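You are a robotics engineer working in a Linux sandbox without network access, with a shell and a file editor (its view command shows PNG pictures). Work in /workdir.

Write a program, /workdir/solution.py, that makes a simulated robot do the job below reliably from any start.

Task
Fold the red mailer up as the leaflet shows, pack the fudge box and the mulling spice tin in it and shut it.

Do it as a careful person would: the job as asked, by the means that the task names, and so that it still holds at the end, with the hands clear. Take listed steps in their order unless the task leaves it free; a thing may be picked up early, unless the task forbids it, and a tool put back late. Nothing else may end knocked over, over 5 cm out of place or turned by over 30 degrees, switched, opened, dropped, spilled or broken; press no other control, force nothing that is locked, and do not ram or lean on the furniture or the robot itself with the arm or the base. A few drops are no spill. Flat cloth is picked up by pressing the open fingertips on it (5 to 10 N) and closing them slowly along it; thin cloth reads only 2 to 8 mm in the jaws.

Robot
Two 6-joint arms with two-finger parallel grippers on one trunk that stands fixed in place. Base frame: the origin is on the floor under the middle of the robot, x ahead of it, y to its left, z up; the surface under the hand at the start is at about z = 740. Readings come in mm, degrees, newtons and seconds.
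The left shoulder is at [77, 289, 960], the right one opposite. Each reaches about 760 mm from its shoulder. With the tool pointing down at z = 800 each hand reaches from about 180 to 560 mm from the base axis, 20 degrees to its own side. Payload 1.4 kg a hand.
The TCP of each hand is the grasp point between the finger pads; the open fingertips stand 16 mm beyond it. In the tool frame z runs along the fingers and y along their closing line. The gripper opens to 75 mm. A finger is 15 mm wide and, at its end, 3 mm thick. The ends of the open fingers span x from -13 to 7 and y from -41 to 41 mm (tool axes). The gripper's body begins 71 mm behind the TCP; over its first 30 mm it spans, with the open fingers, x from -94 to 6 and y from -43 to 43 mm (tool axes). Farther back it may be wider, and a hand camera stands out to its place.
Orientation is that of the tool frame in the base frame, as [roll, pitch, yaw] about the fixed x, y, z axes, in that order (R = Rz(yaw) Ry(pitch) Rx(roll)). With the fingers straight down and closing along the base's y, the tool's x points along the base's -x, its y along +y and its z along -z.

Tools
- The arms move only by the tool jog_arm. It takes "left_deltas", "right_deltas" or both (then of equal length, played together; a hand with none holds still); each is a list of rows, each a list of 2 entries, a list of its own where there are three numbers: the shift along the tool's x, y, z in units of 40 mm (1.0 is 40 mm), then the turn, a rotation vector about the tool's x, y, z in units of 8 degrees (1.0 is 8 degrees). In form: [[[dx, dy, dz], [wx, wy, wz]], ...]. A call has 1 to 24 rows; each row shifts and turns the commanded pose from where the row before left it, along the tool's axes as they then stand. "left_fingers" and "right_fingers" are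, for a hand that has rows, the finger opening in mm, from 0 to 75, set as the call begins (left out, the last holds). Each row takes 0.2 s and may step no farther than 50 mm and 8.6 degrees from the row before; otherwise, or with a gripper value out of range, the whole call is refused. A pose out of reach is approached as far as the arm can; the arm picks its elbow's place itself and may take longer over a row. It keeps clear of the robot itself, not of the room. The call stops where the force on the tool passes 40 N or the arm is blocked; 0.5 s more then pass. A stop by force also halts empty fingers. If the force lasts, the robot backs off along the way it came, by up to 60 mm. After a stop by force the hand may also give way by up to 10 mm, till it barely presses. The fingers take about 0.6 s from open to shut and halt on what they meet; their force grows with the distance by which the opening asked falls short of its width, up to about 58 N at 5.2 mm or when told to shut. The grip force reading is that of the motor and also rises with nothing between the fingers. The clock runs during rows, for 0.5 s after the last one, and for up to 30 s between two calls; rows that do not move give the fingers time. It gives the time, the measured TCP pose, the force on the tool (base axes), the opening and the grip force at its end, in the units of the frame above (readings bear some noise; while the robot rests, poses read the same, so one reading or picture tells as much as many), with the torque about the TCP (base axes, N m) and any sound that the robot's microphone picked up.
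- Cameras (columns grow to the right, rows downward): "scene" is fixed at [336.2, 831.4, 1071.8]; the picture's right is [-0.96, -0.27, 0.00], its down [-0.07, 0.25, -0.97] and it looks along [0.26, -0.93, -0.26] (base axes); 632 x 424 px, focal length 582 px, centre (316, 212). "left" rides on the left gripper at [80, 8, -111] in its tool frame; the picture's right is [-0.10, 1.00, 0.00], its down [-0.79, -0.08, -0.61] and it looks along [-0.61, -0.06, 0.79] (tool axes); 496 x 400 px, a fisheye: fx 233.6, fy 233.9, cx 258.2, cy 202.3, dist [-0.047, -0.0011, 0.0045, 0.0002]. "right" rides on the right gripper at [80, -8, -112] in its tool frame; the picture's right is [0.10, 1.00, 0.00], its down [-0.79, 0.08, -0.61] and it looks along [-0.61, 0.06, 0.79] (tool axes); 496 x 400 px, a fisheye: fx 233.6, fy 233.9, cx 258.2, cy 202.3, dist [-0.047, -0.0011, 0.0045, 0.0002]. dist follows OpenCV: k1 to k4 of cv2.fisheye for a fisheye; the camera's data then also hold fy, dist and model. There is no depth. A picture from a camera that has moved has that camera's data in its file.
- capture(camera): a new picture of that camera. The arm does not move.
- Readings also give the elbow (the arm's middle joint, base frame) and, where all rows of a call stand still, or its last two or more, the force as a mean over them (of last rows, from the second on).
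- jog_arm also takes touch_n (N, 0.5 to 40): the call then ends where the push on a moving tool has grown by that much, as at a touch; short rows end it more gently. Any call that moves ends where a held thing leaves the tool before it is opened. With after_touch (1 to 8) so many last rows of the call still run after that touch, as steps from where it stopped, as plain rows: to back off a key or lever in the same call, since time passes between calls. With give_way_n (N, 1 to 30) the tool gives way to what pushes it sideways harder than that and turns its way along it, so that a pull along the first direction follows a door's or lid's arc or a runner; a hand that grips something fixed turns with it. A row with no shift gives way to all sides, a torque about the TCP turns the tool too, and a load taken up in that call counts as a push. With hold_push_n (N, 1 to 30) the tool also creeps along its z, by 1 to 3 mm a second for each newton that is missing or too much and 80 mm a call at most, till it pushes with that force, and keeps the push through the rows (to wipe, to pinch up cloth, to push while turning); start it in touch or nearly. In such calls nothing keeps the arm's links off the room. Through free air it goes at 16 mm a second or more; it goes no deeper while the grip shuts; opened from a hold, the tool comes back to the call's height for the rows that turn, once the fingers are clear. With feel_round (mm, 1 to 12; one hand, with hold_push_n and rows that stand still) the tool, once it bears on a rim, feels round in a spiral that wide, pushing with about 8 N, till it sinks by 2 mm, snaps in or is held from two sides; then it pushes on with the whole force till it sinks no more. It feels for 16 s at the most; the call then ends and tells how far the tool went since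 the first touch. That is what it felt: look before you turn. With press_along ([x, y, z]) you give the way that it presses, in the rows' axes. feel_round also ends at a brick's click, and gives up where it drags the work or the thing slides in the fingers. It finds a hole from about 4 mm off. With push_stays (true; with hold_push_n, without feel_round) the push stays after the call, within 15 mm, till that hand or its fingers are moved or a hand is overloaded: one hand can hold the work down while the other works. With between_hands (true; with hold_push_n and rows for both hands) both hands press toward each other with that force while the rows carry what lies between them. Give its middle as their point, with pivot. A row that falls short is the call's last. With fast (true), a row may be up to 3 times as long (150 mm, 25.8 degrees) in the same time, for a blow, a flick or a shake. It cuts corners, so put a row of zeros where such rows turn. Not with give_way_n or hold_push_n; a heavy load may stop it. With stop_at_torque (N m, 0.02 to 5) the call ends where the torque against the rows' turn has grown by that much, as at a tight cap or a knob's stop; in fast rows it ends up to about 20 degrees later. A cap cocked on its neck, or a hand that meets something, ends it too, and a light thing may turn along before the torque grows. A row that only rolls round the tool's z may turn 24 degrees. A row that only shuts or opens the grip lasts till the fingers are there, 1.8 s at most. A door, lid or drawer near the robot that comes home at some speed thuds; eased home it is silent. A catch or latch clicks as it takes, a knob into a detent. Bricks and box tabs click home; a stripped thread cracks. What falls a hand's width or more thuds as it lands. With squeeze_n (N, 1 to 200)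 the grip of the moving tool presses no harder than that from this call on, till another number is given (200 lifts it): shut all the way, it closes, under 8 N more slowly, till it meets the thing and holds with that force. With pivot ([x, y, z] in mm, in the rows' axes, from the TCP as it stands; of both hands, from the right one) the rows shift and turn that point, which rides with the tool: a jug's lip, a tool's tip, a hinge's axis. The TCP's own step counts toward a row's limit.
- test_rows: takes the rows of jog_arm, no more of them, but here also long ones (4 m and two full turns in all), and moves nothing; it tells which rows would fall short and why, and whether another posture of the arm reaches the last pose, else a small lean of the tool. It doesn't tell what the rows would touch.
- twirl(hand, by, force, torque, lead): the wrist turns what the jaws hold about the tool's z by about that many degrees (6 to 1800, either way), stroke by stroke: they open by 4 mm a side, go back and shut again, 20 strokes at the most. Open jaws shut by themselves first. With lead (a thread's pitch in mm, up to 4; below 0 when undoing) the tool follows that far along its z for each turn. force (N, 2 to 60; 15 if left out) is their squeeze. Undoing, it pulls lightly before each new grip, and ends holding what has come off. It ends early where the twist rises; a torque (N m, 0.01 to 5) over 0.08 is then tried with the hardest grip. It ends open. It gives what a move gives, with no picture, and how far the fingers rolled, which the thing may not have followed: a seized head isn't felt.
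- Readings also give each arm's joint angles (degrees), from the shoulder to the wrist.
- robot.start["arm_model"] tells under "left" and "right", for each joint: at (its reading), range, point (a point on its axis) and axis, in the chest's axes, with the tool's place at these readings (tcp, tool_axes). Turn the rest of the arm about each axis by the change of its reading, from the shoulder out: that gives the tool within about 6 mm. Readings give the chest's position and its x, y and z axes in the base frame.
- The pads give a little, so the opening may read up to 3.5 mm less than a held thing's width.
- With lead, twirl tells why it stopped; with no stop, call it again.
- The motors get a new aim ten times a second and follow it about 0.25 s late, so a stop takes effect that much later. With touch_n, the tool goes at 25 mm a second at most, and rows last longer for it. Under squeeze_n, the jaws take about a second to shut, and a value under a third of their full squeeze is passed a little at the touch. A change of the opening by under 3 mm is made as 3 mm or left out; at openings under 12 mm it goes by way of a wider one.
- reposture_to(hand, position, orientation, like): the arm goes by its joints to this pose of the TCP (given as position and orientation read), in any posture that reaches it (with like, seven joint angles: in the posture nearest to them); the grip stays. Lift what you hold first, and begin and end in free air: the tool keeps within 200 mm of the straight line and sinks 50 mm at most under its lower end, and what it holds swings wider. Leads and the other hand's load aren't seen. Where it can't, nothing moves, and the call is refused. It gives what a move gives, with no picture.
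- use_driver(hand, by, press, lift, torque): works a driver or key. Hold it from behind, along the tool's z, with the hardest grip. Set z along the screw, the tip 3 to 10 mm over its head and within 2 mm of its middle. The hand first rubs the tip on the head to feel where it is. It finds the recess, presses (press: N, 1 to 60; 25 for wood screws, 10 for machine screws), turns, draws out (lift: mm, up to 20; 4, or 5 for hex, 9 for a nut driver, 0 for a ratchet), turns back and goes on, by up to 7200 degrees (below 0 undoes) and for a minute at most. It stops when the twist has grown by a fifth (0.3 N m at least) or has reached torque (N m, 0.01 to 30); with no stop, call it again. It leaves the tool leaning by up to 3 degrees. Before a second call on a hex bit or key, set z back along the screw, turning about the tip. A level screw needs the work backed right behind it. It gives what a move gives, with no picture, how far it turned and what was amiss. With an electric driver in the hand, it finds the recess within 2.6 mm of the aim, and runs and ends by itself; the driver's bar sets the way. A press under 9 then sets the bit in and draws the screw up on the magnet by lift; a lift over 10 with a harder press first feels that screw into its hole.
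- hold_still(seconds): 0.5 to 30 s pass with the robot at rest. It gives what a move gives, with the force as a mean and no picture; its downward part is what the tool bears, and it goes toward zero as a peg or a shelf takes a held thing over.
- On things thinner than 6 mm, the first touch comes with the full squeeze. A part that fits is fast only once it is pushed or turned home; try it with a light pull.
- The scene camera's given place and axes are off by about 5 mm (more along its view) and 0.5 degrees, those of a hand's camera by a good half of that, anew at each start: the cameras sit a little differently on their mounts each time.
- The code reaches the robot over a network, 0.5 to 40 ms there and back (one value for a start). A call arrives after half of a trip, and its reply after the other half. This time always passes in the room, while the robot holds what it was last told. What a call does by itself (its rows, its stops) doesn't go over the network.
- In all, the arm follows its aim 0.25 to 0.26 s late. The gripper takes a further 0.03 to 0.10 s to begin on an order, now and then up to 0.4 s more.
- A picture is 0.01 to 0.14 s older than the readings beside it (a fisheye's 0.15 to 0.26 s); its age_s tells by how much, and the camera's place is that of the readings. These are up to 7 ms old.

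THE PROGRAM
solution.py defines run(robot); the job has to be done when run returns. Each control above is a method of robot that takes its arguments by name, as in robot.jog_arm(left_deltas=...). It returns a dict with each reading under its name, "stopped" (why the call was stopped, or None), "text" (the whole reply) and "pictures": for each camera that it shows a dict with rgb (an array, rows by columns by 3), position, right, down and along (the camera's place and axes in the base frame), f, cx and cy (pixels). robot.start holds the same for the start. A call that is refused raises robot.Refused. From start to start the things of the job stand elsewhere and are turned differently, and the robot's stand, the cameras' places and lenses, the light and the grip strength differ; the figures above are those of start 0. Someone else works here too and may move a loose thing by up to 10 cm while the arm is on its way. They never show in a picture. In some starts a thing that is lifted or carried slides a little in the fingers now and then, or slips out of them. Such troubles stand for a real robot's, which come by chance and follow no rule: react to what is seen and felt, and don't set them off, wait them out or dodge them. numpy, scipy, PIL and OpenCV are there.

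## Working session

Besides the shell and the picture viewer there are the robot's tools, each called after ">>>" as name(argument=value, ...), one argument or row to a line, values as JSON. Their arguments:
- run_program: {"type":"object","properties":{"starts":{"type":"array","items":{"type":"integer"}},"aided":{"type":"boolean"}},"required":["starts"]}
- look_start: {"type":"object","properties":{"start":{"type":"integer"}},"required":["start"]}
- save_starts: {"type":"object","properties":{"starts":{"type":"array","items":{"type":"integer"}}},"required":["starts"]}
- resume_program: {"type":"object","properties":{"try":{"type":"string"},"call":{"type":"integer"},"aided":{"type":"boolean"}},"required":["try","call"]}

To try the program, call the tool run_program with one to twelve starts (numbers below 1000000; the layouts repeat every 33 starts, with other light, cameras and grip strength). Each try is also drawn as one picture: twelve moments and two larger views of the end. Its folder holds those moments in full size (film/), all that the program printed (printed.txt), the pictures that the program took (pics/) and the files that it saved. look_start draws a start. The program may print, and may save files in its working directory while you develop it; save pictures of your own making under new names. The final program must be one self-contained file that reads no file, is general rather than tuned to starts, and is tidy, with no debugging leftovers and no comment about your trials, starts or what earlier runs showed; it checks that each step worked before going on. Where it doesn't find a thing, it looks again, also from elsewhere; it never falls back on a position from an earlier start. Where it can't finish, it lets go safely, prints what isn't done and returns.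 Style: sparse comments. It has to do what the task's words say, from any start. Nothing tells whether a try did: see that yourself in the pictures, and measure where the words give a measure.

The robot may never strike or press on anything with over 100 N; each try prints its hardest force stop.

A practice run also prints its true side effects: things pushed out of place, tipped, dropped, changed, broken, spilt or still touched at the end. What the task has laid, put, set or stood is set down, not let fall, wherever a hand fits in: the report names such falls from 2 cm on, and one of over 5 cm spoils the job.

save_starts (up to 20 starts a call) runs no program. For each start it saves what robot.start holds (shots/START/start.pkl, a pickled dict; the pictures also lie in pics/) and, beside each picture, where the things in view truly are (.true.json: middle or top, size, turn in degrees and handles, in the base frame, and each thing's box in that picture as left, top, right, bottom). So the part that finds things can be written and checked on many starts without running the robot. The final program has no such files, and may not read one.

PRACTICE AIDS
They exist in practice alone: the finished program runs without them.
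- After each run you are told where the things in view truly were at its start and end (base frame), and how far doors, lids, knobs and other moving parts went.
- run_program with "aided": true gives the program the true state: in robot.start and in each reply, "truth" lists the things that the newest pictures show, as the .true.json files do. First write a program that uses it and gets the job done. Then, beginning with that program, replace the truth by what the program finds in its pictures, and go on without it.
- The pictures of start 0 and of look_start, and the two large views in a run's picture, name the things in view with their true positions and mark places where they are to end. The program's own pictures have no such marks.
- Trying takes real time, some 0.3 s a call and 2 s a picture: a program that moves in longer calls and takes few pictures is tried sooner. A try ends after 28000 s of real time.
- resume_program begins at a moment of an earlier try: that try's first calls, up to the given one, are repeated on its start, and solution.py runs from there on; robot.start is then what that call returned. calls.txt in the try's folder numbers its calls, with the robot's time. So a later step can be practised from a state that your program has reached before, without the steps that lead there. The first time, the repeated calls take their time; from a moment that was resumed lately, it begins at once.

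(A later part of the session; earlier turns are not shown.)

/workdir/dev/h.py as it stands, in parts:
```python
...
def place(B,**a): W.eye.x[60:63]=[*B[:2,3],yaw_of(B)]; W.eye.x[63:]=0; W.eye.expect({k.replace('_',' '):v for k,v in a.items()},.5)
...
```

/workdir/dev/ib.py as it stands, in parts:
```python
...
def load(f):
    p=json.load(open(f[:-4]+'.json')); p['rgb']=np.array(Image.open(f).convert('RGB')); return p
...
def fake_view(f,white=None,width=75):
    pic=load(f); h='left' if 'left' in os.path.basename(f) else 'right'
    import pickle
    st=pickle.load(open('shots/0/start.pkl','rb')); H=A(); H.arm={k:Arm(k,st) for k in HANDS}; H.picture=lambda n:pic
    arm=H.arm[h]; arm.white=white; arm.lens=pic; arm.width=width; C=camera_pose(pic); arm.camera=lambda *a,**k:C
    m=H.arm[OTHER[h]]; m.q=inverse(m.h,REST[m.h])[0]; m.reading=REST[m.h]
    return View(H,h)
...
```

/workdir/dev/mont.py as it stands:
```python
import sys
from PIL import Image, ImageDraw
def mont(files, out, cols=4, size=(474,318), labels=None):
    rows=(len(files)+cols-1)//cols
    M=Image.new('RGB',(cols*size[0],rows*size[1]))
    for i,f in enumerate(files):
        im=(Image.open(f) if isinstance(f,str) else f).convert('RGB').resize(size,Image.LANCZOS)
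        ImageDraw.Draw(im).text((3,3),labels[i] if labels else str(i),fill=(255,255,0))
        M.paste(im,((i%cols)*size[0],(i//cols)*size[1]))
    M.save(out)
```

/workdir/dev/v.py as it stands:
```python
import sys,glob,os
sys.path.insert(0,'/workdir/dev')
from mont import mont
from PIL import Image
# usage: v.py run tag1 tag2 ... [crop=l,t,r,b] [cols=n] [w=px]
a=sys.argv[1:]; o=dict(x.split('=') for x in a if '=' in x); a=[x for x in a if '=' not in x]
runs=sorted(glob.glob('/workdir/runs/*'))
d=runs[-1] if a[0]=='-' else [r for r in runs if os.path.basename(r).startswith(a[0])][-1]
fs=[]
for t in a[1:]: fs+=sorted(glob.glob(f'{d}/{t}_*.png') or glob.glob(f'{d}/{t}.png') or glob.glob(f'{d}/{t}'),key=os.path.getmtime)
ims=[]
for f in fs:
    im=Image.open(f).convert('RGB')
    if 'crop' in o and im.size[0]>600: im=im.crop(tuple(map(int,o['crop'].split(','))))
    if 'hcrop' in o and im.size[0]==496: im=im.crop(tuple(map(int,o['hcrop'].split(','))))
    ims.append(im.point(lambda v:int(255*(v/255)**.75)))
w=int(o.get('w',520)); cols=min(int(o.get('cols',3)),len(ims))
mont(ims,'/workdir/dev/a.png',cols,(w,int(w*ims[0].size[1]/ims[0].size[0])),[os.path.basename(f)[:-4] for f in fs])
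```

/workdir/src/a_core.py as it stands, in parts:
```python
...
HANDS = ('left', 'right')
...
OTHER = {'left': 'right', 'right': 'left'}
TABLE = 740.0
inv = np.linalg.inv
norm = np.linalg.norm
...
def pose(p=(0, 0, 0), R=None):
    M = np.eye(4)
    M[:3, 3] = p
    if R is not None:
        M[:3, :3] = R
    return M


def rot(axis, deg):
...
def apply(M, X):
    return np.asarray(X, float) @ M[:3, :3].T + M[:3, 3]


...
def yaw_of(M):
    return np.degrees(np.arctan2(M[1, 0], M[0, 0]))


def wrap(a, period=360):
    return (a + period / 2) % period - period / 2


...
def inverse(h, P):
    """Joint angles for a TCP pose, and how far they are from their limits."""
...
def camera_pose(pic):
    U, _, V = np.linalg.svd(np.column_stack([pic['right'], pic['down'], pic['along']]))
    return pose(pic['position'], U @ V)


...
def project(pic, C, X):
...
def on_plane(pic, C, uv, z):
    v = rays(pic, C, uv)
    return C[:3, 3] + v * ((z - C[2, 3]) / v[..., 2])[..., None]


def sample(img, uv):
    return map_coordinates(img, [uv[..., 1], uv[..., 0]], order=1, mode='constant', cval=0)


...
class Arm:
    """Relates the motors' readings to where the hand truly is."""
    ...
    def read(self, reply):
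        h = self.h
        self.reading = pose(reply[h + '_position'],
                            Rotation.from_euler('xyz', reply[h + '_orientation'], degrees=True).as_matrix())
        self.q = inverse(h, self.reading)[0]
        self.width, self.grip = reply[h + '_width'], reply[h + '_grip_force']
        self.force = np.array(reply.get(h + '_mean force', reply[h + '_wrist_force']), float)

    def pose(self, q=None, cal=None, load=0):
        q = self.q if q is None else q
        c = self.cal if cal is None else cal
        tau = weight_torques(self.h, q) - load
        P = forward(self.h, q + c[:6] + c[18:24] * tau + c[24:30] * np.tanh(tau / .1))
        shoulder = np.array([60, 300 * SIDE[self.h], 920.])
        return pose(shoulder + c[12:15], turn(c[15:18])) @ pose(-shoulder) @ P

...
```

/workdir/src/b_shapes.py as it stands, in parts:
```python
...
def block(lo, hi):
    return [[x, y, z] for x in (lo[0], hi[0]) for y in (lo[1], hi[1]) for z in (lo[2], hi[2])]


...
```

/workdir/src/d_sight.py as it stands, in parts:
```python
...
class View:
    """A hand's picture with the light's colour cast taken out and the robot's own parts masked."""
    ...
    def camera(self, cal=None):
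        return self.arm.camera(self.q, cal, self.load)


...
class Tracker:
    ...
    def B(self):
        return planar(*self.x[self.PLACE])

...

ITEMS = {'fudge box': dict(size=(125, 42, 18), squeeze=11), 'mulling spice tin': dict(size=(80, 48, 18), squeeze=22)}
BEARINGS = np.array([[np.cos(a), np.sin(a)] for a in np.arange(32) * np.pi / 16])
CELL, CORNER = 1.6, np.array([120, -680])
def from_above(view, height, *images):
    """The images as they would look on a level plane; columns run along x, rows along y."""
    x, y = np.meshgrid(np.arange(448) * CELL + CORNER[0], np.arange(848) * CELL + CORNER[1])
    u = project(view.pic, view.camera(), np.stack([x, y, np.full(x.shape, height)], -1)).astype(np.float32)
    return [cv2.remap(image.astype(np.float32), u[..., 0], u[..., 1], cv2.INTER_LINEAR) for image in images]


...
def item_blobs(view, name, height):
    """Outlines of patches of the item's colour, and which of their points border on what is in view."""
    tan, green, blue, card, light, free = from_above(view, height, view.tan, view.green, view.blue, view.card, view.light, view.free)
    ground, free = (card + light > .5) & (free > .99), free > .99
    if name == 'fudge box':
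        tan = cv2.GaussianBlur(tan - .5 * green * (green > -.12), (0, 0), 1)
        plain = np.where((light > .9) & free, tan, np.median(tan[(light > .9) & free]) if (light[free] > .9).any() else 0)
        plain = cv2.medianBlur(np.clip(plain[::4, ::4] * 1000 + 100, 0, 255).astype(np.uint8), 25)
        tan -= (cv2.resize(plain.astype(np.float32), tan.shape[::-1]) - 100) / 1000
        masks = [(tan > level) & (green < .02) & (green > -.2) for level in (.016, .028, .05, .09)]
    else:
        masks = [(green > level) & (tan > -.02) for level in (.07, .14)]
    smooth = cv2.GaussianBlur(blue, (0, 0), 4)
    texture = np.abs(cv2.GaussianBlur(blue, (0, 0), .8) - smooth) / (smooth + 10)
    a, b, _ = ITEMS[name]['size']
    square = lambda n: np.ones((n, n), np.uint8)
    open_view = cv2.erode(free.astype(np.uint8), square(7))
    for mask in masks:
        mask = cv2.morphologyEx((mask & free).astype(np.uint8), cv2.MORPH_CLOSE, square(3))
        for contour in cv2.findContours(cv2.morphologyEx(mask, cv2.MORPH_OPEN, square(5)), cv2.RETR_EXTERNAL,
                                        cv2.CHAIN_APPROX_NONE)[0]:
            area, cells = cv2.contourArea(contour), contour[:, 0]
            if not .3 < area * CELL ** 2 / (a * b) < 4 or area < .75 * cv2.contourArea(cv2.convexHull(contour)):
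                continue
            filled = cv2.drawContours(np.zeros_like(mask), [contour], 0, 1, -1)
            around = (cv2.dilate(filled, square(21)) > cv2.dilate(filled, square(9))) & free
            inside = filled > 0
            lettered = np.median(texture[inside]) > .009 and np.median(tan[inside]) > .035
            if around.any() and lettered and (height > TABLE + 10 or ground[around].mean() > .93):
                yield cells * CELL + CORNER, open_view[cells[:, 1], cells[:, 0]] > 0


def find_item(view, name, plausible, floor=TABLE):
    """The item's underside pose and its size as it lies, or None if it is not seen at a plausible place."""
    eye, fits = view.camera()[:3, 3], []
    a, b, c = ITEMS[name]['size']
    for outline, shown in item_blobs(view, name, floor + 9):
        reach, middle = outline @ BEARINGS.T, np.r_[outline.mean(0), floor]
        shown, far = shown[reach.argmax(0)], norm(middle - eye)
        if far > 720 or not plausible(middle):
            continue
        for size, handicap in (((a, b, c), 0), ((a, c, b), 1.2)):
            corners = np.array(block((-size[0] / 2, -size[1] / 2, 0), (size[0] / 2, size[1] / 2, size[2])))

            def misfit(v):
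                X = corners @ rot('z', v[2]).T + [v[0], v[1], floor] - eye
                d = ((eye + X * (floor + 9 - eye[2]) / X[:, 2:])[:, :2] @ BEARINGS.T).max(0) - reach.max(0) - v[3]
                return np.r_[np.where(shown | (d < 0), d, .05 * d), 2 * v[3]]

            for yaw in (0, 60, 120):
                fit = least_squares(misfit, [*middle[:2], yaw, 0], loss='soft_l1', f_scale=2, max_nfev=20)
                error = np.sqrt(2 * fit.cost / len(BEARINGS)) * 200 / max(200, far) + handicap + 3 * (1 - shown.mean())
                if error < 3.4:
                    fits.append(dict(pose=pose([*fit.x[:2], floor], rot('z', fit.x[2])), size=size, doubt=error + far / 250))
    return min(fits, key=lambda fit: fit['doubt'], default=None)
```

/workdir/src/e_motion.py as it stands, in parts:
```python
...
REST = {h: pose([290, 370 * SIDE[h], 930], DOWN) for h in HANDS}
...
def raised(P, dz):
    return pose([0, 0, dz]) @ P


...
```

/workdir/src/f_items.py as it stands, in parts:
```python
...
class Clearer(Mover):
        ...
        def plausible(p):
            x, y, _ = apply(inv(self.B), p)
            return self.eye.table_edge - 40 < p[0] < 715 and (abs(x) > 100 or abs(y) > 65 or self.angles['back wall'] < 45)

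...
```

View /workdir/dev/a.png

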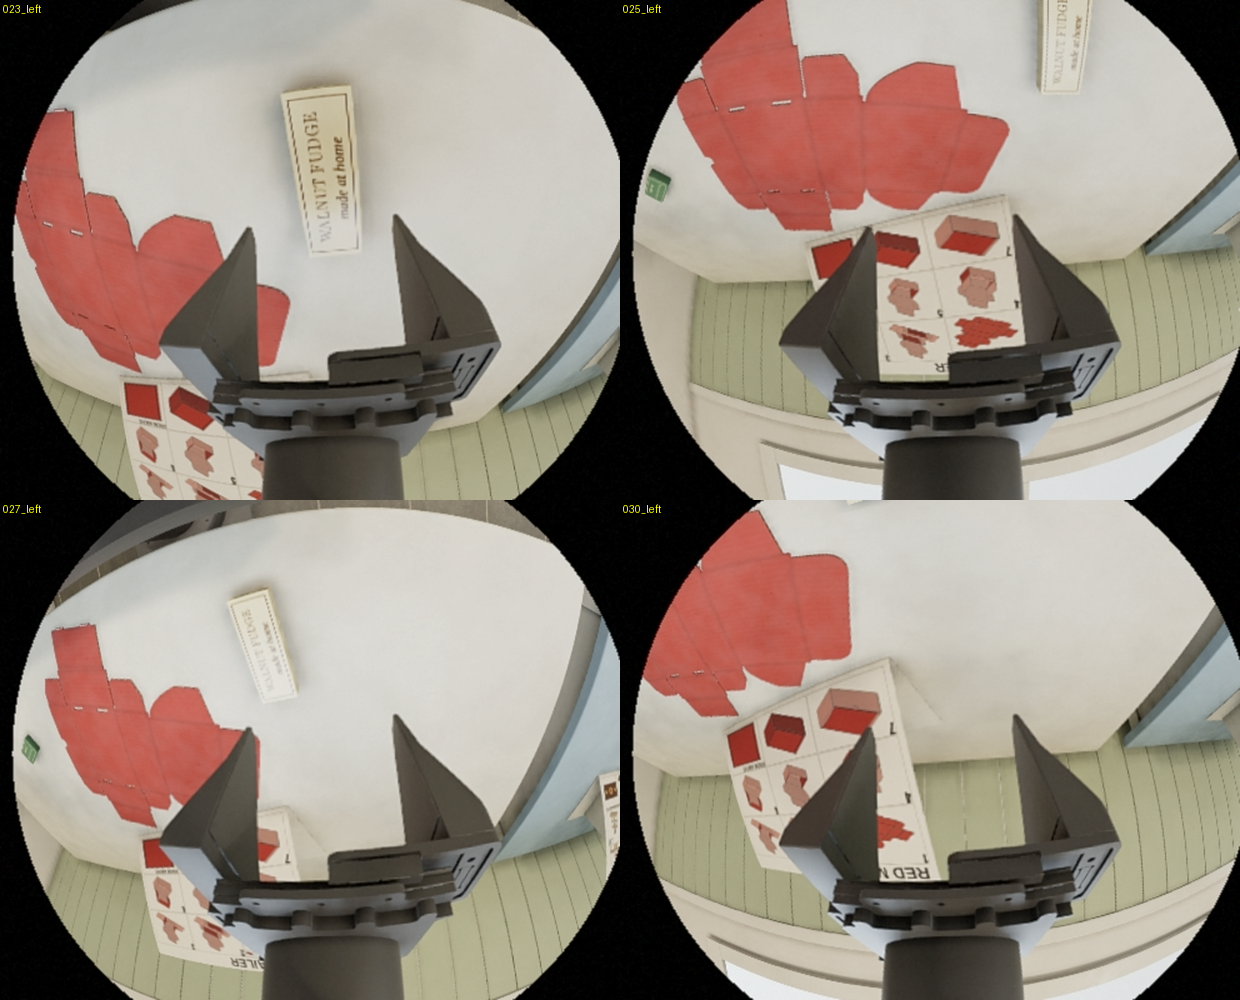

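```bash
cd /workdir; ls runs/081_start34 | grep -v '^L' | head -30; ls runs/081_start34/pics | grep true | head -3; ls shots/1 shots/1/pics; cat shots/1/pics/*left.true.json | python -c "
import json,sys
for t in json.load(sys.stdin):
    if 'fudge' in t['name'] or 'tin' in t['name']: print(t)
" 2>&1 | head; cat > dev/t60.py <<'E'
exec(open('/workdir/dev/ib.py').read().split("if __name__")[0])
d='runs/081_start34'; white=fake_view(d+'/pics/000_left.png').arm.white
rows=[]
for n in ('023','027'):
    v=fake_view(f'{d}/pics/{n}_left.png',white)
    tan,green,blue,free=from_above(v,TABLE+9,v.tan,v.green,v.blue,v.free)
    smooth=cv2.GaussianBlur(blue,(0,0),4); tex=np.abs(cv2.GaussianBlur(blue,(0,0),.8)-smooth)/(smooth+10)
    dark=(cv2.morphologyEx(blue,cv2.MORPH_BLACKHAT,np.ones((5,5),np.uint8)))/(smooth+10)
    p=on_plane(v.pic,v.camera(),np.array([258,136.]) if n=='023' else np.array([212,118.]),TABLE+9); c=((p[:2]-CORNER)/CELL).astype(int)
    cr=lambda im:im[c[1]-70:c[1]+70,c[0]-70:c[0]+70]
    rows.append(np.hstack([np.clip(cr(x),0,255) for x in (blue,tan*1500+60,tex*4000,dark*2500)]))
cv2.imwrite('dev/a.png',cv2.resize(np.vstack(rows).astype(np.uint8),None,fx=2,fy=2,interpolation=cv2.INTER_NEAREST))
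E
python dev/t60.py
```

```text
calls.txt
cp_survey.pkl
film
film.png
log.txt
pics
printed.txt
solution.py
shots/1:
pics
start.pkl

shots/1/pics:
000_left.json
000_left.png
000_left.true.json
000_right.json
000_right.png
000_right.true.json
000_scene.json
000_scene.png
000_scene.true.json
Traceback (most recent call last):
  File "<string>", line 4, in <module>
    if 'fudge' in t['name'] or 'tin' in t['name']: print(t)
                  ~^^^^^^^^
TypeError: string indices must be integers, not 'str'
```

View /workdir/dev/a.png

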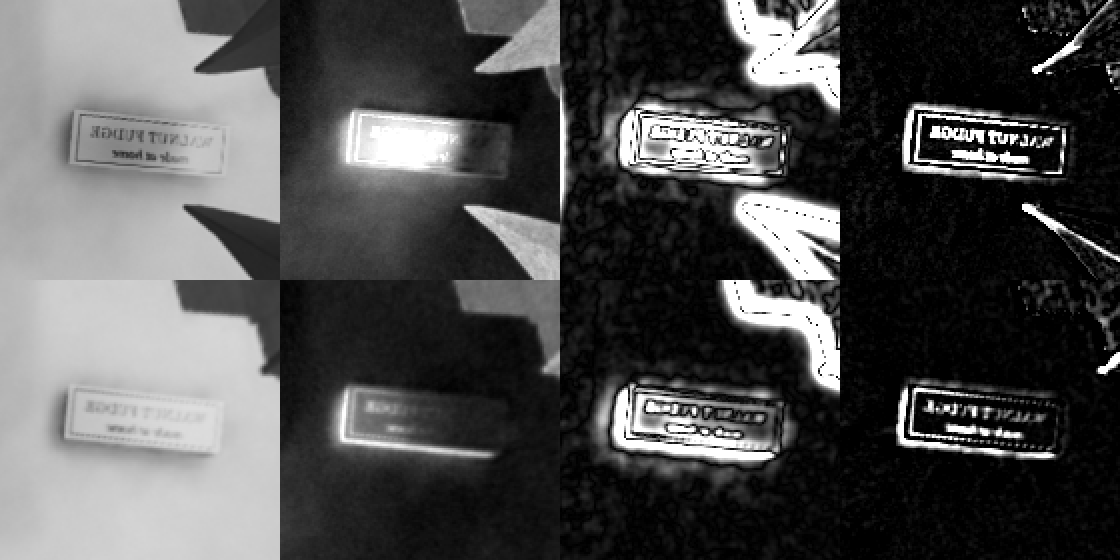

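```bash
cd /workdir; cat > dev/ib.py <<'E'
"""item benchmark over saved pictures: python dev/ib.py 081 077"""
import glob,json,sys,os,time,pickle
os.chdir('/workdir'); os.environ['OMP_NUM_THREADS']='1'; os.environ['OPENBLAS_NUM_THREADS']='1'
for f in sorted(glob.glob('src/*.py')): exec(compile(open(f).read(),f,'exec'))
np.set_printoptions(precision=1, suppress=True, linewidth=220); cv2.setNumThreads(1)
from PIL import Image
def load(f):
    p=json.load(open(f[:-4]+'.json')); p['rgb']=np.array(Image.open(f).convert('RGB')); return p
class A: pass
_cp={}
def run_view(f,cp='survey',width=75):
    d=os.path.dirname(os.path.dirname(f)); pic=load(f); h='left' if 'left' in os.path.basename(f) else 'right'
    if (d,cp) not in _cp: _cp[d,cp]=pickle.load(open(f'{d}/cp_{cp}.pkl','rb'))
    H=A(); H.arm={}; H.picture=lambda n:pic
    for k in HANDS: a=H.arm[k]=Arm.__new__(Arm); a.__dict__.update(_cp[d,cp]['arm'][k])
    arm=H.arm[h]; arm.width=width; arm.reading=camera_pose(pic)@inv(arm.given_mount); arm.q=inverse(h,arm.reading)[0]
    m=H.arm[OTHER[h]]; m.q=inverse(m.h,raised(REST[m.h],150))[0]; m.reading=raised(REST[m.h],150)
    return View(H,h)
def truths(d):
    T={n:[] for n in ITEMS}
    for f in glob.glob(d+'/cp_*.pkl'):
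        t=pickle.load(open(f,'rb'))['truth']
        for n in ITEMS:
            if n in t and t[n]['centre'][2]<750.5: T[n].append([*t[n]['centre'][:2],t[n]['yaw']])
    return {n:np.array(v).reshape(-1,3) for n,v in T.items()}
def bench(d):
    T=truths(d); out=[]
    fs=sorted(glob.glob(d+'/pics/*_left.png')+glob.glob(d+'/pics/*_right.png'))[2:int(os.environ.get('N',34))]
    for f in fs:
        v=run_view(f)
        for n in list(ITEMS)[:int(os.environ.get('K',1))]:
            it=find_item(v,n,lambda p:130<p[0]<715)
            if it:
                e=T[n][:,:2]-it['pose'][:2,3]; k=norm(e,axis=1).argmin()
                out.append((f,n,norm(e[k]),wrap(yaw_of(it['pose'])-T[n][k,2],180),it['doubt'],norm(it['pose'][:3,3]-v.camera()[:3,3]),it['size'][2],it['pose'][:2,3]))
    return out
if __name__=='__main__':
    from multiprocessing import Pool
    ds=[d for r in sys.argv[1:] for d in sorted(glob.glob(f'runs/{r}*')) if os.path.exists(d+'/cp_survey.pkl')]
    R=sum(Pool(os.cpu_count()).map(bench,ds,1),[])
    old=pickle.load(open('/tmp/ib_old.pkl','rb')) if os.path.exists('/tmp/ib_old.pkl') else R
    pickle.dump(R,open('/tmp/ib_old.pkl' if old is R else '/tmp/ib_new.pkl','wb'))
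    for tag,X in (('old',old),('new',R)):
        for n in ITEMS:
            for lo,hi in ((0,260),(260,450),(450,999)):
                r=np.array([x[2:7] for x in X if x[1]==n and lo<=x[5]<hi]).reshape(-1,5); ok=r[:,0]<25
                if len(r): print(tag,n[:5],lo,'right',ok.sum(),'wrong',(~ok).sum(),'err',np.percentile(r[ok,0],[50,90,100]),'yaw',np.percentile(abs(r[ok,1]),[50,90,100]),'doubt',np.percentile(r[ok,2],[50,90]),'edge',(r[:,4]>20).sum())
    print('wrong:',*[f"{x[0][5:]} {x[7]} d{x[4]:.1f}\n" for x in R if x[2]>=25][:14])
    keys={x[:2] for x in R if x[2]<25}; print('lost:',[x[0][5:] for x in old if x[2]<25 and x[:2] not in keys][:10])
E
nproc; rm -f /tmp/ib_old.pkl; time python dev/ib.py 081 077
```

```text
2
old fudge 0 right 37 wrong 5 err [ 7.3 13.9 23.8] yaw [0.8 2.1 3.9] doubt [1.9 2.5] edge 0
old fudge 260 right 54 wrong 21 err [ 6.4 14.5 20.9] yaw [ 1.3  6.7 21.2] doubt [2.6 3.6] edge 0
old fudge 450 right 52 wrong 35 err [ 8.1 20.2 23.3] yaw [ 3.1 11.1 20.6] doubt [4.1 4.7] edge 0
new fudge 0 right 37 wrong 5 err [ 7.3 13.9 23.8] yaw [0.8 2.1 3.9] doubt [1.9 2.5] edge 0
new fudge 260 right 54 wrong 21 err [ 6.4 14.5 20.9] yaw [ 1.3  6.7 21.2] doubt [2.6 3.6] edge 0
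new fudge 450 right 52 wrong 35 err [ 8.1 20.2 23.3] yaw [ 3.1 11.1 20.6] doubt [4.1 4.7] edge 0
wrong: 081_start12/pics/086_right.png [152.2  38.7] d3.9
 081_start19/pics/079_right.png [ 680.8 -162. ] d4.3
 081_start19/pics/160_right.png [ 672.6 -153.6] d4.6
 081_start25/pics/015_left.png [686.6 665.3] d5.8
 081_start25/pics/072_right.png [ 613.2 -219.6] d4.6
 081_start25/pics/089_right.png [ 717.4 -377.1] d4.9
 081_start25/pics/125_right.png [ 678.8 -348.4] d4.6
 081_start27/pics/013_right.png [ 712.1 -316.2] d4.8
 081_start27/pics/018_right.png [151.5  28.4] d4.1
 081_start27/pics/085_left.png [661.  -43.5] d4.7
 081_start27/pics/122_right.png [ 702.6 -306.9] d5.0
 081_start27/pics/143_right.png [ 705.5 -301.6] d4.8
 081_start29/pics/020_right.png [ 261.7 -164.8] d4.0
 081_start29/pics/078_left.png [ 264.9 -202.7] d4.9

lost: []
real	0m32.958s
user	0m54.047s
sys	0m5.341s
```

```bash
cd /workdir; python - <<'E'
import re
s=open('src/d_sight.py').read()
old=s[s.index("    ground, free = (card + light > .5)"):s.index("    open_view = cv2.erode")]
new='''    ground, free = (card + light > .5) & (free > .99), free > .99
    square = lambda n: np.ones((n, n), np.uint8)
    smooth = cv2.GaussianBlur(blue, (0, 0), 4)
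    texture = np.abs(cv2.GaussianBlur(blue, (0, 0), .8) - smooth) / (smooth + 10)
    if name == 'fudge box':
        tan = cv2.GaussianBlur(tan - .5 * green * (green > -.12), (0, 0), 1)
        plain = np.where((light > .9) & free, tan, np.median(tan[(light > .9) & free]) if (light[free] > .9).any() else 0)
        plain = cv2.medianBlur(np.clip(plain[::4, ::4] * 1000 + 100, 0, 255).astype(np.uint8), 25)
        tan -= (cv2.resize(plain.astype(np.float32), tan.shape[::-1]) - 100) / 1000
        ink = cv2.morphologyEx(cv2.GaussianBlur(blue, (0, 0), .6), cv2.MORPH_BLACKHAT, square(5)) / (smooth + 10)
        masks = [tan > level for level in (.016, .028, .05, .09)]
        masks += [cv2.morphologyEx((ink > level).astype(np.uint8), cv2.MORPH_CLOSE, square(7)) > 0 for level in (.014, .03)]
        masks = [mask & (green < .02) & (green > -.2) for mask in masks]
    else:
        masks = [(green > level) & (tan > -.02) for level in (.07, .14)]
    a, b, _ = ITEMS[name]['size']
'''
s=s.replace(old,new)
s=s.replace("np.median(tan[inside]) > .035","np.percentile(tan[inside], 80) > .03")
open('src/d_sight.py','w').write(s)
E
time python dev/ib.py 081 077
```

```text
old fudge 0 right 37 wrong 5 err [ 7.3 13.9 23.8] yaw [0.8 2.1 3.9] doubt [1.9 2.5] edge 0
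old fudge 260 right 54 wrong 21 err [ 6.4 14.5 20.9] yaw [ 1.3  6.7 21.2] doubt [2.6 3.6] edge 0
old fudge 450 right 52 wrong 35 err [ 8.1 20.2 23.3] yaw [ 3.1 11.1 20.6] doubt [4.1 4.7] edge 0
new fudge 0 right 47 wrong 6 err [ 5.4 15.1 19.8] yaw [0.8 2.1 3.9] doubt [2.  2.6] edge 0
new fudge 260 right 57 wrong 29 err [ 6.1 13.5 17.6] yaw [ 1.2  3.9 21.2] doubt [2.6 3.6] edge 0
new fudge 450 right 52 wrong 48 err [ 8.1 20.2 23.3] yaw [ 3.1 11.1 20.6] doubt [4.1 4.7] edge 0
wrong: 081_start12/pics/001_left.png [603.5 108.3] d4.6
 081_start12/pics/008_left.png [ 705.5 -269.1] d4.1
 081_start12/pics/086_right.png [152.2  38.7] d3.9
 081_start12/pics/111_right.png [ 706.3 -415.7] d4.7
 081_start19/pics/010_left.png [639.4 -91.6] d4.7
 081_start19/pics/022_right.png [668.9 170.4] d4.7
 081_start19/pics/079_right.png [ 680.8 -162. ] d4.3
 081_start19/pics/160_right.png [ 672.6 -153.6] d4.6
 081_start25/pics/072_right.png [ 613.2 -219.6] d4.6
 081_start25/pics/089_right.png [ 717.4 -377.1] d4.9
 081_start25/pics/125_right.png [ 678.8 -348.4] d4.6
 081_start27/pics/008_left.png [ 150.5 -151.7] d4.4
 081_start27/pics/013_right.png [ 712.1 -316.2] d4.8
 081_start27/pics/018_right.png [151.5  28.4] d4.1

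lost: []
real	0m33.367s
user	1m0.880s
sys	0m4.593s
```

```bash
cd /workdir; python - <<'E'
import pickle,numpy as np
np.set_printoptions(precision=0,suppress=True)
R=pickle.load(open('/tmp/ib_new.pkl','rb'))
for x in sorted(R,key=lambda x:x[4]):
    if x[2]>=25 and x[4]<4.0: print(x[0][5:],x[7],'err %.0f d%.1f far %.0f'%(x[2],x[4],x[5]))
print()
for x in R:
    if 12<x[2]<25 and x[5]<260: print(x[0][5:],x[7],'err %.0f d%.1f far %.0f'%(x[2],x[4],x[5]))
E
```

```text
081_start6/pics/033_left.png [403. 343.] err 97 d1.7 far 207
077_start30/pics/035_left.png [403. 479.] err 224 d2.1 far 207
081_start6/pics/030_left.png [400. 343.] err 96 d2.8 far 192
081_start4/pics/061_left.png [ 210. -168.] err 636 d3.2 far 390
081_start5/pics/1000_left.png [334. -16.] err 375 d3.4 far 551
081_start5/pics/1010_right.png [333. -30.] err 390 d3.4 far 508
081_start34/pics/065_left.png [679.   6.] err 514 d3.4 far 587
081_start5/pics/1004_left.png [329. -13.] err 374 d3.5 far 366
081_start34/pics/015_left.png [586. 291.] err 284 d3.6 far 455
081_start5/pics/1014_right.png [332. -27.] err 387 d3.6 far 343
077_start1/pics/158_right.png [ 339. -268.] err 633 d3.7 far 182
081_start34/pics/013_left.png [672.  -3.] err 515 d3.8 far 412
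081_start30/pics/145_right.png [ 415. -257.] err 516 d3.8 far 224
081_start12/pics/086_right.png [152.  39.] err 501 d3.9 far 490
081_start5/pics/1006_left.png [450.  33.] err 323 d3.9 far 319
077_start1/pics/061_left.png [669.  -1.] err 511 d3.9 far 506
081_start6/pics/110_right.png [ 295. -277.] err 716 d4.0 far 169
081_start29/pics/020_right.png [ 262. -165.] err 580 d4.0 far 263

081_start10/pics/022_left.png [322. 308.] err 12 d1.9 far 214
081_start10/pics/034_left.png [402. 479.] err 13 d1.6 far 211
081_start27/pics/023_left.png [345. 110.] err 19 d3.5 far 200
081_start27/pics/030_left.png [349. 108.] err 16 d2.5 far 202
081_start27/pics/038_left.png [348. 108.] err 17 d2.4 far 202
081_start27/pics/050_left.png [407. 478.] err 15 d2.1 far 204
081_start6/pics/022_left.png [389. 423.] err 20 d1.7 far 208
081_start6/pics/043_left.png [398. 479.] err 15 d1.6 far 207
077_start7/pics/038_left.png [400. 478.] err 12 d1.9 far 208
```

```bash
cd /workdir; awk '/CHECKPOINT fold_right_side/{f=1} f' runs/081_start5/log.txt | head -24 | cut -c1-260; grep -n -i "slid\|slip\|left the tool" runs/081_*/log.txt runs/077*/log.txt | cut -c1-150 | awk -F: '{print $1}' | uniq -c; sed -n '440,500p' runs/081_start5/calls.txt | cut -c1-110 | head -5; grep -h -A1 "picked\|above" runs/081_start5/log.txt | cut -c1-200 | head -20
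```

```text
CHECKPOINT fold_right_side 081_start5 368 t=641 cpu=31 {'cap': (66, 57), 'jog': (298, 1004), 'rep': (4, 14)} [403 -1 -90] B=89? F=91 lbe=90 lfe=90 li=88 lo=90 lt=92 L=-14? rbe=90 rfe=90 ri=88 ro=90 rt=91
[372] item fudge [398 481 180] e1.8 18 off[-3 2 0]
[374] picked  l:[-481 -4 1] e[1 1 -3] w40.8 g10 |  | [3.0 -1.1 -0.1]
   ! 376 ['stopped in row 7 (left hand): the held thing left the tool; '] [1 -0 0] [-1 1 0]
[378] above   l:[-1 3 93] e[0 0 0] w0.0 |  | [3.1 -1.2 -0.1]
[382] look l ok 172/30/227 s2 d[-0.3 -0.8 0.0 0.1 -0.2 0.1]  | [2.6 -1.6 -0.3]
[382] item fudge [410 68 81] e4.3 18 off[-9 8 -9]
[384] look l ok 222/14/251 s5 d[-0.9 -0.4 -0.9 0.0 -0.1 0.1]  | [3.1 -2.1 -0.3]
[384] item fudge NOT SEEN
[386] look l ok 130/7/160 s2 d[0.3 -0.6 -0.3 0.1 0.0 0.0]  | [3.1 -1.9 -0.3]
[386] item fudge NOT SEEN
[410] item fudge NOT SEEN
[434] item fudge NOT SEEN
[458] item fudge NOT SEEN
[482] item fudge NOT SEEN
[506] item fudge NOT SEEN
[530] item fudge NOT SEEN
[554] item fudge NOT SEEN
[578] item fudge NOT SEEN
[602] item fudge NOT SEEN
TROUBLE the fudge box cannot be picked up Traceback (most recent call last):
  File "solution.py", line 2102, in carry_out
    return step(job)
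  File "solution.py", line 1891, in pack_both
      3 runs/081_start10/log.txt
      5 runs/081_start12/log.txt
      7 runs/081_start19/log.txt
      1 runs/081_start25/log.txt
      2 runs/081_start27/log.txt
      5 runs/081_start29/log.txt
      4 runs/081_start3/log.txt
      1 runs/081_start30/log.txt
      1 runs/081_start4/log.txt
      3 runs/081_start5/log.txt
      1 runs/081_start6/log.txt
      5 runs/077_start0/log.txt
      6 runs/077_start1/log.txt
      4 runs/077_start11/log.txt
      5 runs/077_start3/log.txt
      2 runs/077_start7/log.txt
440 748.1 s capture
441 750.5 s jog_arm
442 750.5 s capture
443 752.5 s jog_arm
444 752.5 s capture
[22] picked  l:[-399 -34 3] e[0 0 -1] w40.8 g9 |  | [1.7 -1.1 0.2]
[28] item fudge [402 479 179] e1.9 18 off[1 0 -1]
--
[34] picked  r:[146 340 3] e[0 -1 -1] w47.8 g19 |  | [1.7 -1.1 0.1]
[40] item mulli [399 -480 -2] e2.0 18 off[-1 -3 -2]
--
[374] picked  l:[-481 -4 1] e[1 1 -3] w40.8 g10 |  | [3.0 -1.1 -0.1]
   ! 376 ['stopped in row 7 (left hand): the held thing left the tool; '] [1 -0 0] [-1 1 0]
[378] above   l:[-1 3 93] e[0 0 0] w0.0 |  | [3.1 -1.2 -0.1]
[382] look l ok 172/30/227 s2 d[-0.3 -0.8 0.0 0.1 -0.2 0.1]  | [2.6 -1.6 -0.3]
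--
TROUBLE the fudge box cannot be picked up Traceback (most recent call last):
  File "solution.py", line 2102, in carry_out
--
    raise Trouble('the %s cannot be picked up' % name)
<run_path>.Trouble: the fudge box cannot be picked up

--
TROUBLE the fudge box cannot be picked up Traceback (most recent call last):
  File "solution.py", line 2102, in carry_out
```

```bash
cd /workdir; ls runs/081_start5/film; sed -n '372,386p' runs/081_start5/calls.txt; cat runs/081_start5/printed.txt | tail -5; python dev/v.py 081_start5 L382_ok.jpg L384_ok.jpg L386_ok.jpg cols=3 w=460; grep -h "left the tool" runs/081_*/log.txt | cut -c1-110 | head -40
```

```text
00_0s.png
01_58s.png
02_96s.png
03_153s.png
04_250s.png
05_389s.png
06_543s.png
07_748s.png
08_925s.png
09_1144s.png
10_1337s.png
11_1609s.png
372 648.5 s capture
373 650.4 s jog_arm
374 654.9 s jog_arm
375 660.3 s jog_arm
376 662.6 s jog_arm
377 663.4 s reposture_to
378 664.1 s reposture_to
379 665.8 s jog_arm
380 667.0 s jog_arm
381 668.1 s jog_arm
382 668.1 s capture
383 672.6 s jog_arm
384 672.6 s capture
385 676.6 s jog_arm
386 676.6 s capture
GAVE UP pack the two things the fudge box cannot be picked up
   ! 213 ['stopped in row 4 (left hand): the held thing left the tool; '] [0 2 3] [0 -2 1]
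   ! 214 ['stopped (left hand): the held thing left the tool; the comma'] [-1 0 0] [-1 0 1]
   ! 253 ['stopped in row 5 (right hand): the held thing left the tool;'] [0 0 0] [0 0 1]
   ! 250 ['stopped in row 4 (left hand): the held thing left the tool; '] [0 0 0] [0 0 1]
   ! 254 ['stopped in row 3 (left hand): the held thing left the tool; '] [1 1 0] [-0 -1 0]
   ! 255 ['stopped (left hand): the held thing left the tool; the comma'] [0 1 0] [0 0 1]
   ! 294 ['stopped in row 4 (right hand): the held thing left the tool;'] [0 0 0] [0 0 0]
   ! 298 ['stopped in row 5 (right hand): the held thing left the tool;'] [0 0 0] [0 0 -1]
   ! 233 ['heard: click, click', 'stopped in row 5 (left hand): the held thing left the tool; '] [0 0 1] [-1 0
   ! 267 ['stopped in row 5 (right hand): the held thing left the tool;'] [0 0 0] [0 -1 1]
   ! 271 ['stopped in row 3 (right hand): the held thing left the tool;'] [0 0 0] [0 1 0]
   ! 272 ['stopped (right hand): the held thing left the tool; the comm'] [0 0 0] [0 -0 0]
   ! 404 ['stopped in row 2 (right hand): the held thing left the tool;'] [-1 0 0] [0 0 2]
   ! 409 ['stopped in row 3 (right hand): the held thing left the tool;'] [-1 0 0] [0 -1 2]
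   ! 414 ['stopped in row 3 (right hand): the held thing left the tool;'] [-1 0 0] [-1 0 2]
   ! 251 ['stopped in row 6 (left hand): the held thing left the tool; '] [0 0 1] [0 -1 1]
   ! 253 ['stopped in row 4 (left hand): the held thing left the tool; '] [-1 -1 0] [0 -1 2]
   ! 294 ['stopped in row 5 (right hand): the held thing left the tool;'] [1 -1 0] [-1 0 -1]
   ! 289 ['stopped in row 4 (left hand): the held thing left the tool; '] [0 0 0] [0 0 0]
   ! 293 ['stopped in row 4 (left hand): the held thing left the tool; '] [0 1 2] [0 0 0]
   ! 294 ['stopped (left hand): the held thing left the tool; the comma'] [-1 0 0] [-1 -1 0]
   ! 332 ['stopped in row 4 (right hand): the held thing left the tool;'] [-1 1 0] [0 0 1]
   ! 336 ['stopped in row 4 (right hand): the held thing left the tool;'] [0 0 1] [-1 -1 0]
   ! 297 ['stopped in row 4 (left hand): the held thing left the tool; '] [-1 1 5] [0 -1 0]
   ! 301 ['stopped in row 4 (left hand): the held thing left the tool; '] [0 0 -1] [0 0 0]
   ! 336 ['stopped in row 4 (right hand): the held thing left the tool;'] [-1 1 1] [0 -2 2]
   ! 340 ['heard: click, click', 'stopped in row 4 (right hand): the held thing left the tool;'] [0 0 0] [0 1 
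   ! 255 ['stopped in row 5 (right hand): the held thing left the tool;'] [1 0 0] [1 1 0]
   ! 317 ['stopped in row 3 (right hand): the held thing left the tool;'] [0 1 0] [0 0 -1]
   ! 320 ['stopped in row 4 (left hand): the held thing left the tool; '] [0 1 1] [0 -1 0]
   ! 323 ['heard: click, click', 'stopped in row 1 (left hand): the held thing left the tool; '] [0 0 0] [0 0 
   ! 376 ['stopped in row 7 (left hand): the held thing left the tool; '] [1 -0 0] [-1 1 0]
   ! 304 ['stopped in row 5 (right hand): the held thing left the tool;'] [-1 0 -0] [-1 -1 1]
```

View /workdir/dev/a.png

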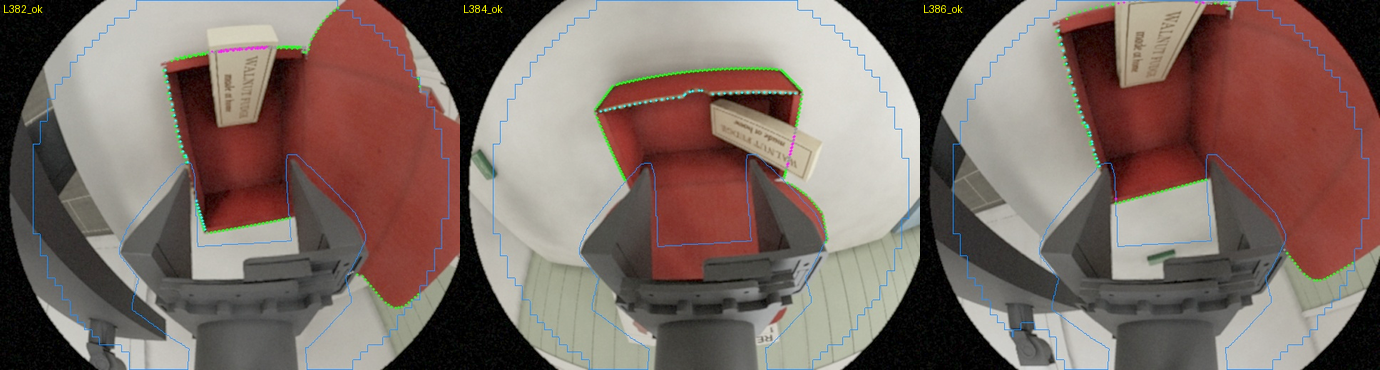

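```bash
cd /workdir; cat > dev/t61.py <<'E'
exec(open('/workdir/dev/ib.py').read().split("if __name__")[0])
R=pickle.load(open('/tmp/ib_new.pkl','rb')); tiles=[]
for x in [x for x in sorted(R,key=lambda x:x[4]) if x[2]>=25 and x[4]>3 and 'start5/' not in x[0]][:18]:
    v=run_view(x[0]); im=np.dstack(from_above(v,TABLE+9,*cv2.split(v.pic['rgb'])[::-1])); im=np.pad(im,((70,70),(70,70),(0,0)))
    c=((x[7]-CORNER)/CELL).astype(int)+70; t=np.ascontiguousarray(im[c[1]-60:c[1]+60,c[0]-60:c[0]+60].astype(np.uint8)); t=cv2.resize(t,None,fx=1.5,fy=1.5)
    cv2.putText(t,'%.1f %d'%(x[4],x[5]),(2,12),0,.45,(255,0,0)); tiles.append(t)
cv2.imwrite('dev/a.png',np.vstack([np.hstack(tiles[i:i+6]) for i in (0,6,12)]))
E
python dev/t61.py
```

```text
(no output)
```

View /workdir/dev/a.png

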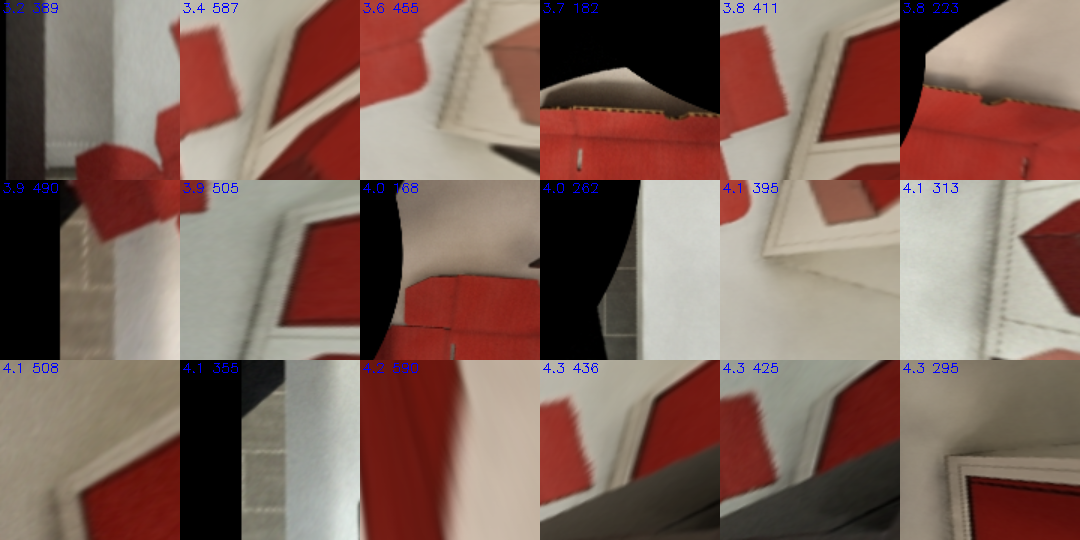

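```bash
cd /workdir; cat > dev/t62.py <<'E'
exec(open('/workdir/dev/ib.py').read().split("if __name__")[0])
R=pickle.load(open('/tmp/ib_new.pkl','rb')); rows=[]
for x in R:
    if x[2]>=25 and x[4]<3: continue
    if 'start5/pics/10' in x[0]: continue
    v=run_view(x[0]); it=find_item(v,x[1],lambda p:130<p[0]<715); a,b,c=it['size']
    g=np.stack(np.meshgrid(np.linspace(-.38,.38,32)*a,np.linspace(-.28,.28,8)*b,[c]),-1)[:,:,0]
    u=project(v.pic,v.camera(),apply(it['pose'],g)); B=sample(v.blue,u)
    d=np.abs(B[:,2:]+B[:,:-2]-2*B[:,1:-1])/(B.mean()+10)
    d2=np.abs(B[:,4:]+B[:,:-4]-2*B[:,2:-2])/(B.mean()+10)
    rows.append((x[2]<25,x[5],np.median(d.max(0))*1000,np.median(d2.max(0))*1000,sample(v.card*1.,u).mean(),x[4]))
rows=np.array(rows)
for lo,hi in ((0,260),(260,450),(450,999)):
    for ok in (1,0):
        r=rows[(rows[:,0]==ok)&(rows[:,1]>=lo)&(rows[:,1]<hi)]
        print(lo,ok,len(r),*[np.percentile(r[:,k],[0,10,50,90,100]) for k in (2,3)],(r[:,4]>.03).sum())
E
python dev/t62.py
```

```text
0 1 47 [244.2 295.3 396.7 541.9 643.5] [299.1 316.3 427.  543.7 616.8] 0
0 0 3 [ 84.2 102.1 173.6 211.1 220.5] [161.5 167.3 190.4 239.6 251.9] 2
260 1 57 [ 33.5  49.6 114.9 208.7 339. ] [ 73.1  91.1 172.9 249.6 399.5] 0
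260 0 25 [ 10.4  18.7  62.8 122.  347.5] [ 24.3  39.2 113.7 230.8 398.1] 8
450 1 52 [  4.4  14.4  24.   50.3 106.2] [ 10.2  29.2  49.6 109.  337.6] 0
450 0 46 [  6.1  12.5  42.3 130.4 187.9] [ 17.9  27.9  87.5 227.7 457.7] 9
```

```bash
cd /workdir; python - <<'E'
s=open('src/d_sight.py').read()
old=s[s.index("def find_item(view"):]
new='''def item_corners(size):
    return np.array(block((-size[0] / 2, -size[1] / 2, 0), (size[0] / 2, size[1] / 2, size[2])))


def find_item(view, name, plausible, floors=(0,), fallen=False):
    """The item's underside pose and its size as it lies, or None if it is not seen at a plausible place."""
    eye, fits = view.camera()[:3, 3], []
    a, b, c = ITEMS[name]['size']
    postures = [((a, b, c), 0, 0), ((a, c, b), 0, 1.2)] + [((a, b, c), 40, .6), ((a, b, c), -40, .6)] * fallen
    for floor in TABLE + np.array(floors):
        for outline, shown in item_blobs(view, name, floor + 9):
            reach, middle = outline @ BEARINGS.T, np.r_[outline.mean(0), floor]
            shown, far = shown[reach.argmax(0)], norm(middle - eye)
            if far > 720 or not plausible(middle):
                continue
            for (size, pitch, handicap), yaw in product(postures, (0, 60, 120)):
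                corners = item_corners(size)

                def placed(v):
                    R = rot('z', v[2]) @ rot('y', pitch * (1 + np.tanh(v[4] / 40)))
                    return pose([v[0], v[1], floor - (corners @ R[2]).min()], R)

                def misfit(v):
                    X = apply(placed(v), corners) - eye
                    d = ((eye + X * (floor + 9 - eye[2]) / X[:, 2:])[:, :2] @ BEARINGS.T).max(0) - reach.max(0) - v[3]
                    return np.r_[np.where(shown | (d < 0), d, .05 * d), 2 * v[3], v[4] / 30]

                fit = least_squares(misfit, [*middle[:2], yaw, 0, 0], loss='soft_l1', f_scale=2, max_nfev=20)
                error = np.sqrt(2 * fit.cost / len(BEARINGS)) * 200 / max(200, far) + handicap + 3 * (1 - shown.mean())
                if error < 3.4:
                    fits.append(dict(pose=placed(fit.x), size=size, floor=floor, doubt=error + far / 250))
    return min(fits, key=lambda fit: fit['doubt'], default=None)
'''
s=s.replace(old,new)
open('src/d_sight.py','w').write(s)
E
cat > dev/t63.py <<'E'
exec(open('/workdir/dev/ib.py').read().split("if __name__")[0])
for n in ('382','384','386'):
    v=run_view(f'runs/081_start5/pics/{n}_left.png','fold_right_side'); t=time.time()
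    it=find_item(v,'fudge box',lambda p:norm(p[:2]-[404,0])<230,(3,),True)
    if it: print(n,apply(it['pose'],[0,0,9]),yaw_of(it['pose']),np.degrees(np.arcsin(-it['pose'][2,0])),it['size'],it['doubt'],time.time()-t)
import re
for d in sorted(glob.glob('runs/081*')):
    L=open(d+'/log.txt').read()
    if 'CHECKPOINT pack_both' not in L: continue
    part=L[L.index('CHECKPOINT fold_right_side'):L.index('CHECKPOINT pack_both')]
    o=d[5:]
    for n,h,name in re.findall(r'\[(\d+)\] look (\w) ok.*\n\[\d+\] item (\w)',part):
        name=[k for k in ITEMS if k[0]==name][0]; f=glob.glob(f'{d}/pics/{n}_*.png')
        if not f: o+=' ?'; continue
        it=find_item(run_view(f[0],'fold_right_side'),name,lambda p:norm(p[:2]-[404,0])<230,(3,21)[:1+(name[0]=='m')],True)
        o+=f" | {name[0]} "+(f"{apply(it['pose'],[0,0,9])} p{np.degrees(np.arcsin(-it['pose'][2,0])):.0f} {it['size'][2]} d{it['doubt']:.1f}" if it else 'none')
    print(o)
E
python dev/t63.py
```

```text
Traceback (most recent call last):
  File "/workdir/dev/t63.py", line 3, in <module>
    v=run_view(f'runs/081_start5/pics/{n}_left.png','fold_right_side'); t=time.time()
  File "<string>", line 12, in run_view
  File "<string>", line 8, in load
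FileNotFoundError: [Errno 2] No such file or directory: 'runs/081_start5/pics/382_left.json'
```

```bash
cd /workdir; cat >> dev/ib.py <<'E'
def look_view(d,n):
    """the view of a dumped look"""
    L=pickle.load(open(f'{d}/L{n}.pkl','rb')); H=A(); H.arm={}; H.picture=lambda n:L['pic']
    for k in HANDS: a=H.arm[k]=Arm.__new__(Arm); a.__dict__.update(L['arms'][k]); a.lens=L['pic']
    v=View(H,L['h']); v.truth=L['truth']; return v
E
python - <<'E'
s=open('/workdir/dev/ib.py').read()
i=s.index("if __name__"); j=s.index("def look_view")
open('/workdir/dev/ib.py','w').write(s[:i]+s[j:]+s[i:j])
t=open('/workdir/dev/t63.py').read()
t=t.replace("run_view(f'runs/081_start5/pics/{n}_left.png','fold_right_side')","look_view('runs/081_start5',n)").replace("; f=glob.glob(f'{d}/pics/{n}_*.png')\n        if not f: o+=' ?'; continue","").replace("run_view(f[0],'fold_right_side')","look_view(d,n)")
open('/workdir/dev/t63.py','w').write(t)
E
python dev/t63.py; python -c "
import pickle;print(pickle.load(open('/workdir/runs/081_start5/L386.pkl','rb'))['truth']['fudge box'])"
```

```text
382 [402.8  59.4 794.9] 90.318060280443 -47.083991561023666 (125, 42, 18) 2.059476429228966 0.41683411598205566
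384 [404.8  63.1 791.1] -92.44747497271925 41.44125967250886 (125, 42, 18) 2.776025021317488 0.48392176628112793
386 [400.2  57.8 796.1] 94.43229903245194 -49.09554028132602 (125, 42, 18) 3.5817432329125056 0.4797670841217041
081_start10 | f [403.9  -7.3 752. ] p-0 18 d1.5 | m [402.9   2.3 752. ] p-0 18 d1.9
081_start12 | f [408.6  -6.8 752. ] p-0 18 d1.6 | m [408.7   5.8 752. ] p-0 18 d2.0
081_start19 | f [409.4  -9.4 752. ] p-0 18 d1.6 | m [405.4   1.2 752. ] p-0 18 d1.9
081_start25 | f [406.6 -17.  752. ] p-0 18 d1.5 | m [405.6  -7.9 752. ] p-0 18 d1.8
081_start27 | f [404.4  -9.1 752. ] p-0 18 d1.5 | m [404.6  -2.4 752. ] p-0 18 d2.0
081_start29 | f [406.4  -7.5 752. ] p-0 18 d1.5 | m [407.1   4.3 752. ] p-0 18 d1.8
081_start3 | f [407.4 -21.1 752. ] p-0 18 d1.6 | m [403.9 -11.4 752. ] p-0 18 d2.1
081_start30 | f [407.3  -8.1 752. ] p-0 18 d1.5 | m [406.7  -1.  752. ] p-0 18 d2.0
081_start4 | f [404.7  -4.  752. ] p-0 18 d1.5 | m [402.6   6.3 752. ] p-0 18 d2.0
081_start6 | f [405.4  -5.7 752. ] p-0 18 d1.5 | m [404.1   6.4 752. ] p-0 18 d1.8
{'name': 'fudge box', 'centre': [402.0, 59.0, 794.0], 'size': [125.0, 42.0, 18.0], 'yaw': -90.0, 'tilt': 45, 'foot_top_z': [743.0, 845.0], 'n': 386}
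```

```bash
cd /workdir; cat > dev/t64.py <<'E'
exec(open('/workdir/dev/ib.py').read().split("if __name__")[0])
import re
tiles=[]
for d in sorted(glob.glob('runs/081*'))[:4]:
    L=open(d+'/log.txt').read()
    if 'CHECKPOINT pack_both' not in L: continue
    part=L[L.index('CHECKPOINT fold_right_side'):L.index('CHECKPOINT pack_both')]
    n=re.findall(r'\[(\d+)\] look (\w) ok.*\n\[\d+\] item m',part)[0][0]; v=look_view(d,n); name='mulling spice tin'
    o=str(v.truth[name]['centre'])
    for fl in (3,21):
        it=find_item(v,name,lambda p:norm(p[:2]-[404,0])<230,(fl,),True)
        o+=f" | "+(f"{apply(it['pose'],[0,0,9])} p{np.degrees(np.arcsin(-it['pose'][2,0])):.0f} {it['size'][2]} d{it['doubt']:.1f}" if it else 'none')
    print(o)
    t=v.truth[name]; u=project(v.pic,v.camera(),apply(pose([*t['centre'][:2],t['centre'][2]-9],rot('z',t['yaw'])),item_corners(t['size'])))
    im=cv2.resize(v.pic['rgb'][:,:,::-1],None,fx=2.5,fy=2.5)
    for p in u: cv2.circle(im,tuple(((p+.5)*2.5).astype(int).tolist()),2,(255,0,255),-1)
    c=(u.mean(0)*2.5).astype(int); tiles.append(im[c[1]-200:c[1]+200,c[0]-150:c[0]+150])
cv2.imwrite('dev/a.png',np.hstack(tiles))
E
python dev/t64.py
```

```text
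[408.0, -8.0, 770.0] | [402.9   2.3 752. ] p-0 18 d1.9 | [400.6  -6.3 770. ] p-0 18 d2.3
[408.0, -6.0, 770.0] | [408.7   5.8 752. ] p-0 18 d2.0 | [406.4  -2.  770. ] p-0 18 d2.4
[406.0, -9.0, 770.0] | [405.4   1.2 752. ] p-0 18 d1.9 | [404.   -6.3 770. ] p-0 18 d2.2
[405.0, -17.0, 770.0] | [405.6  -7.9 752. ] p-0 18 d1.8 | [404.2 -16.4 770. ] p-0 18 d2.2
```

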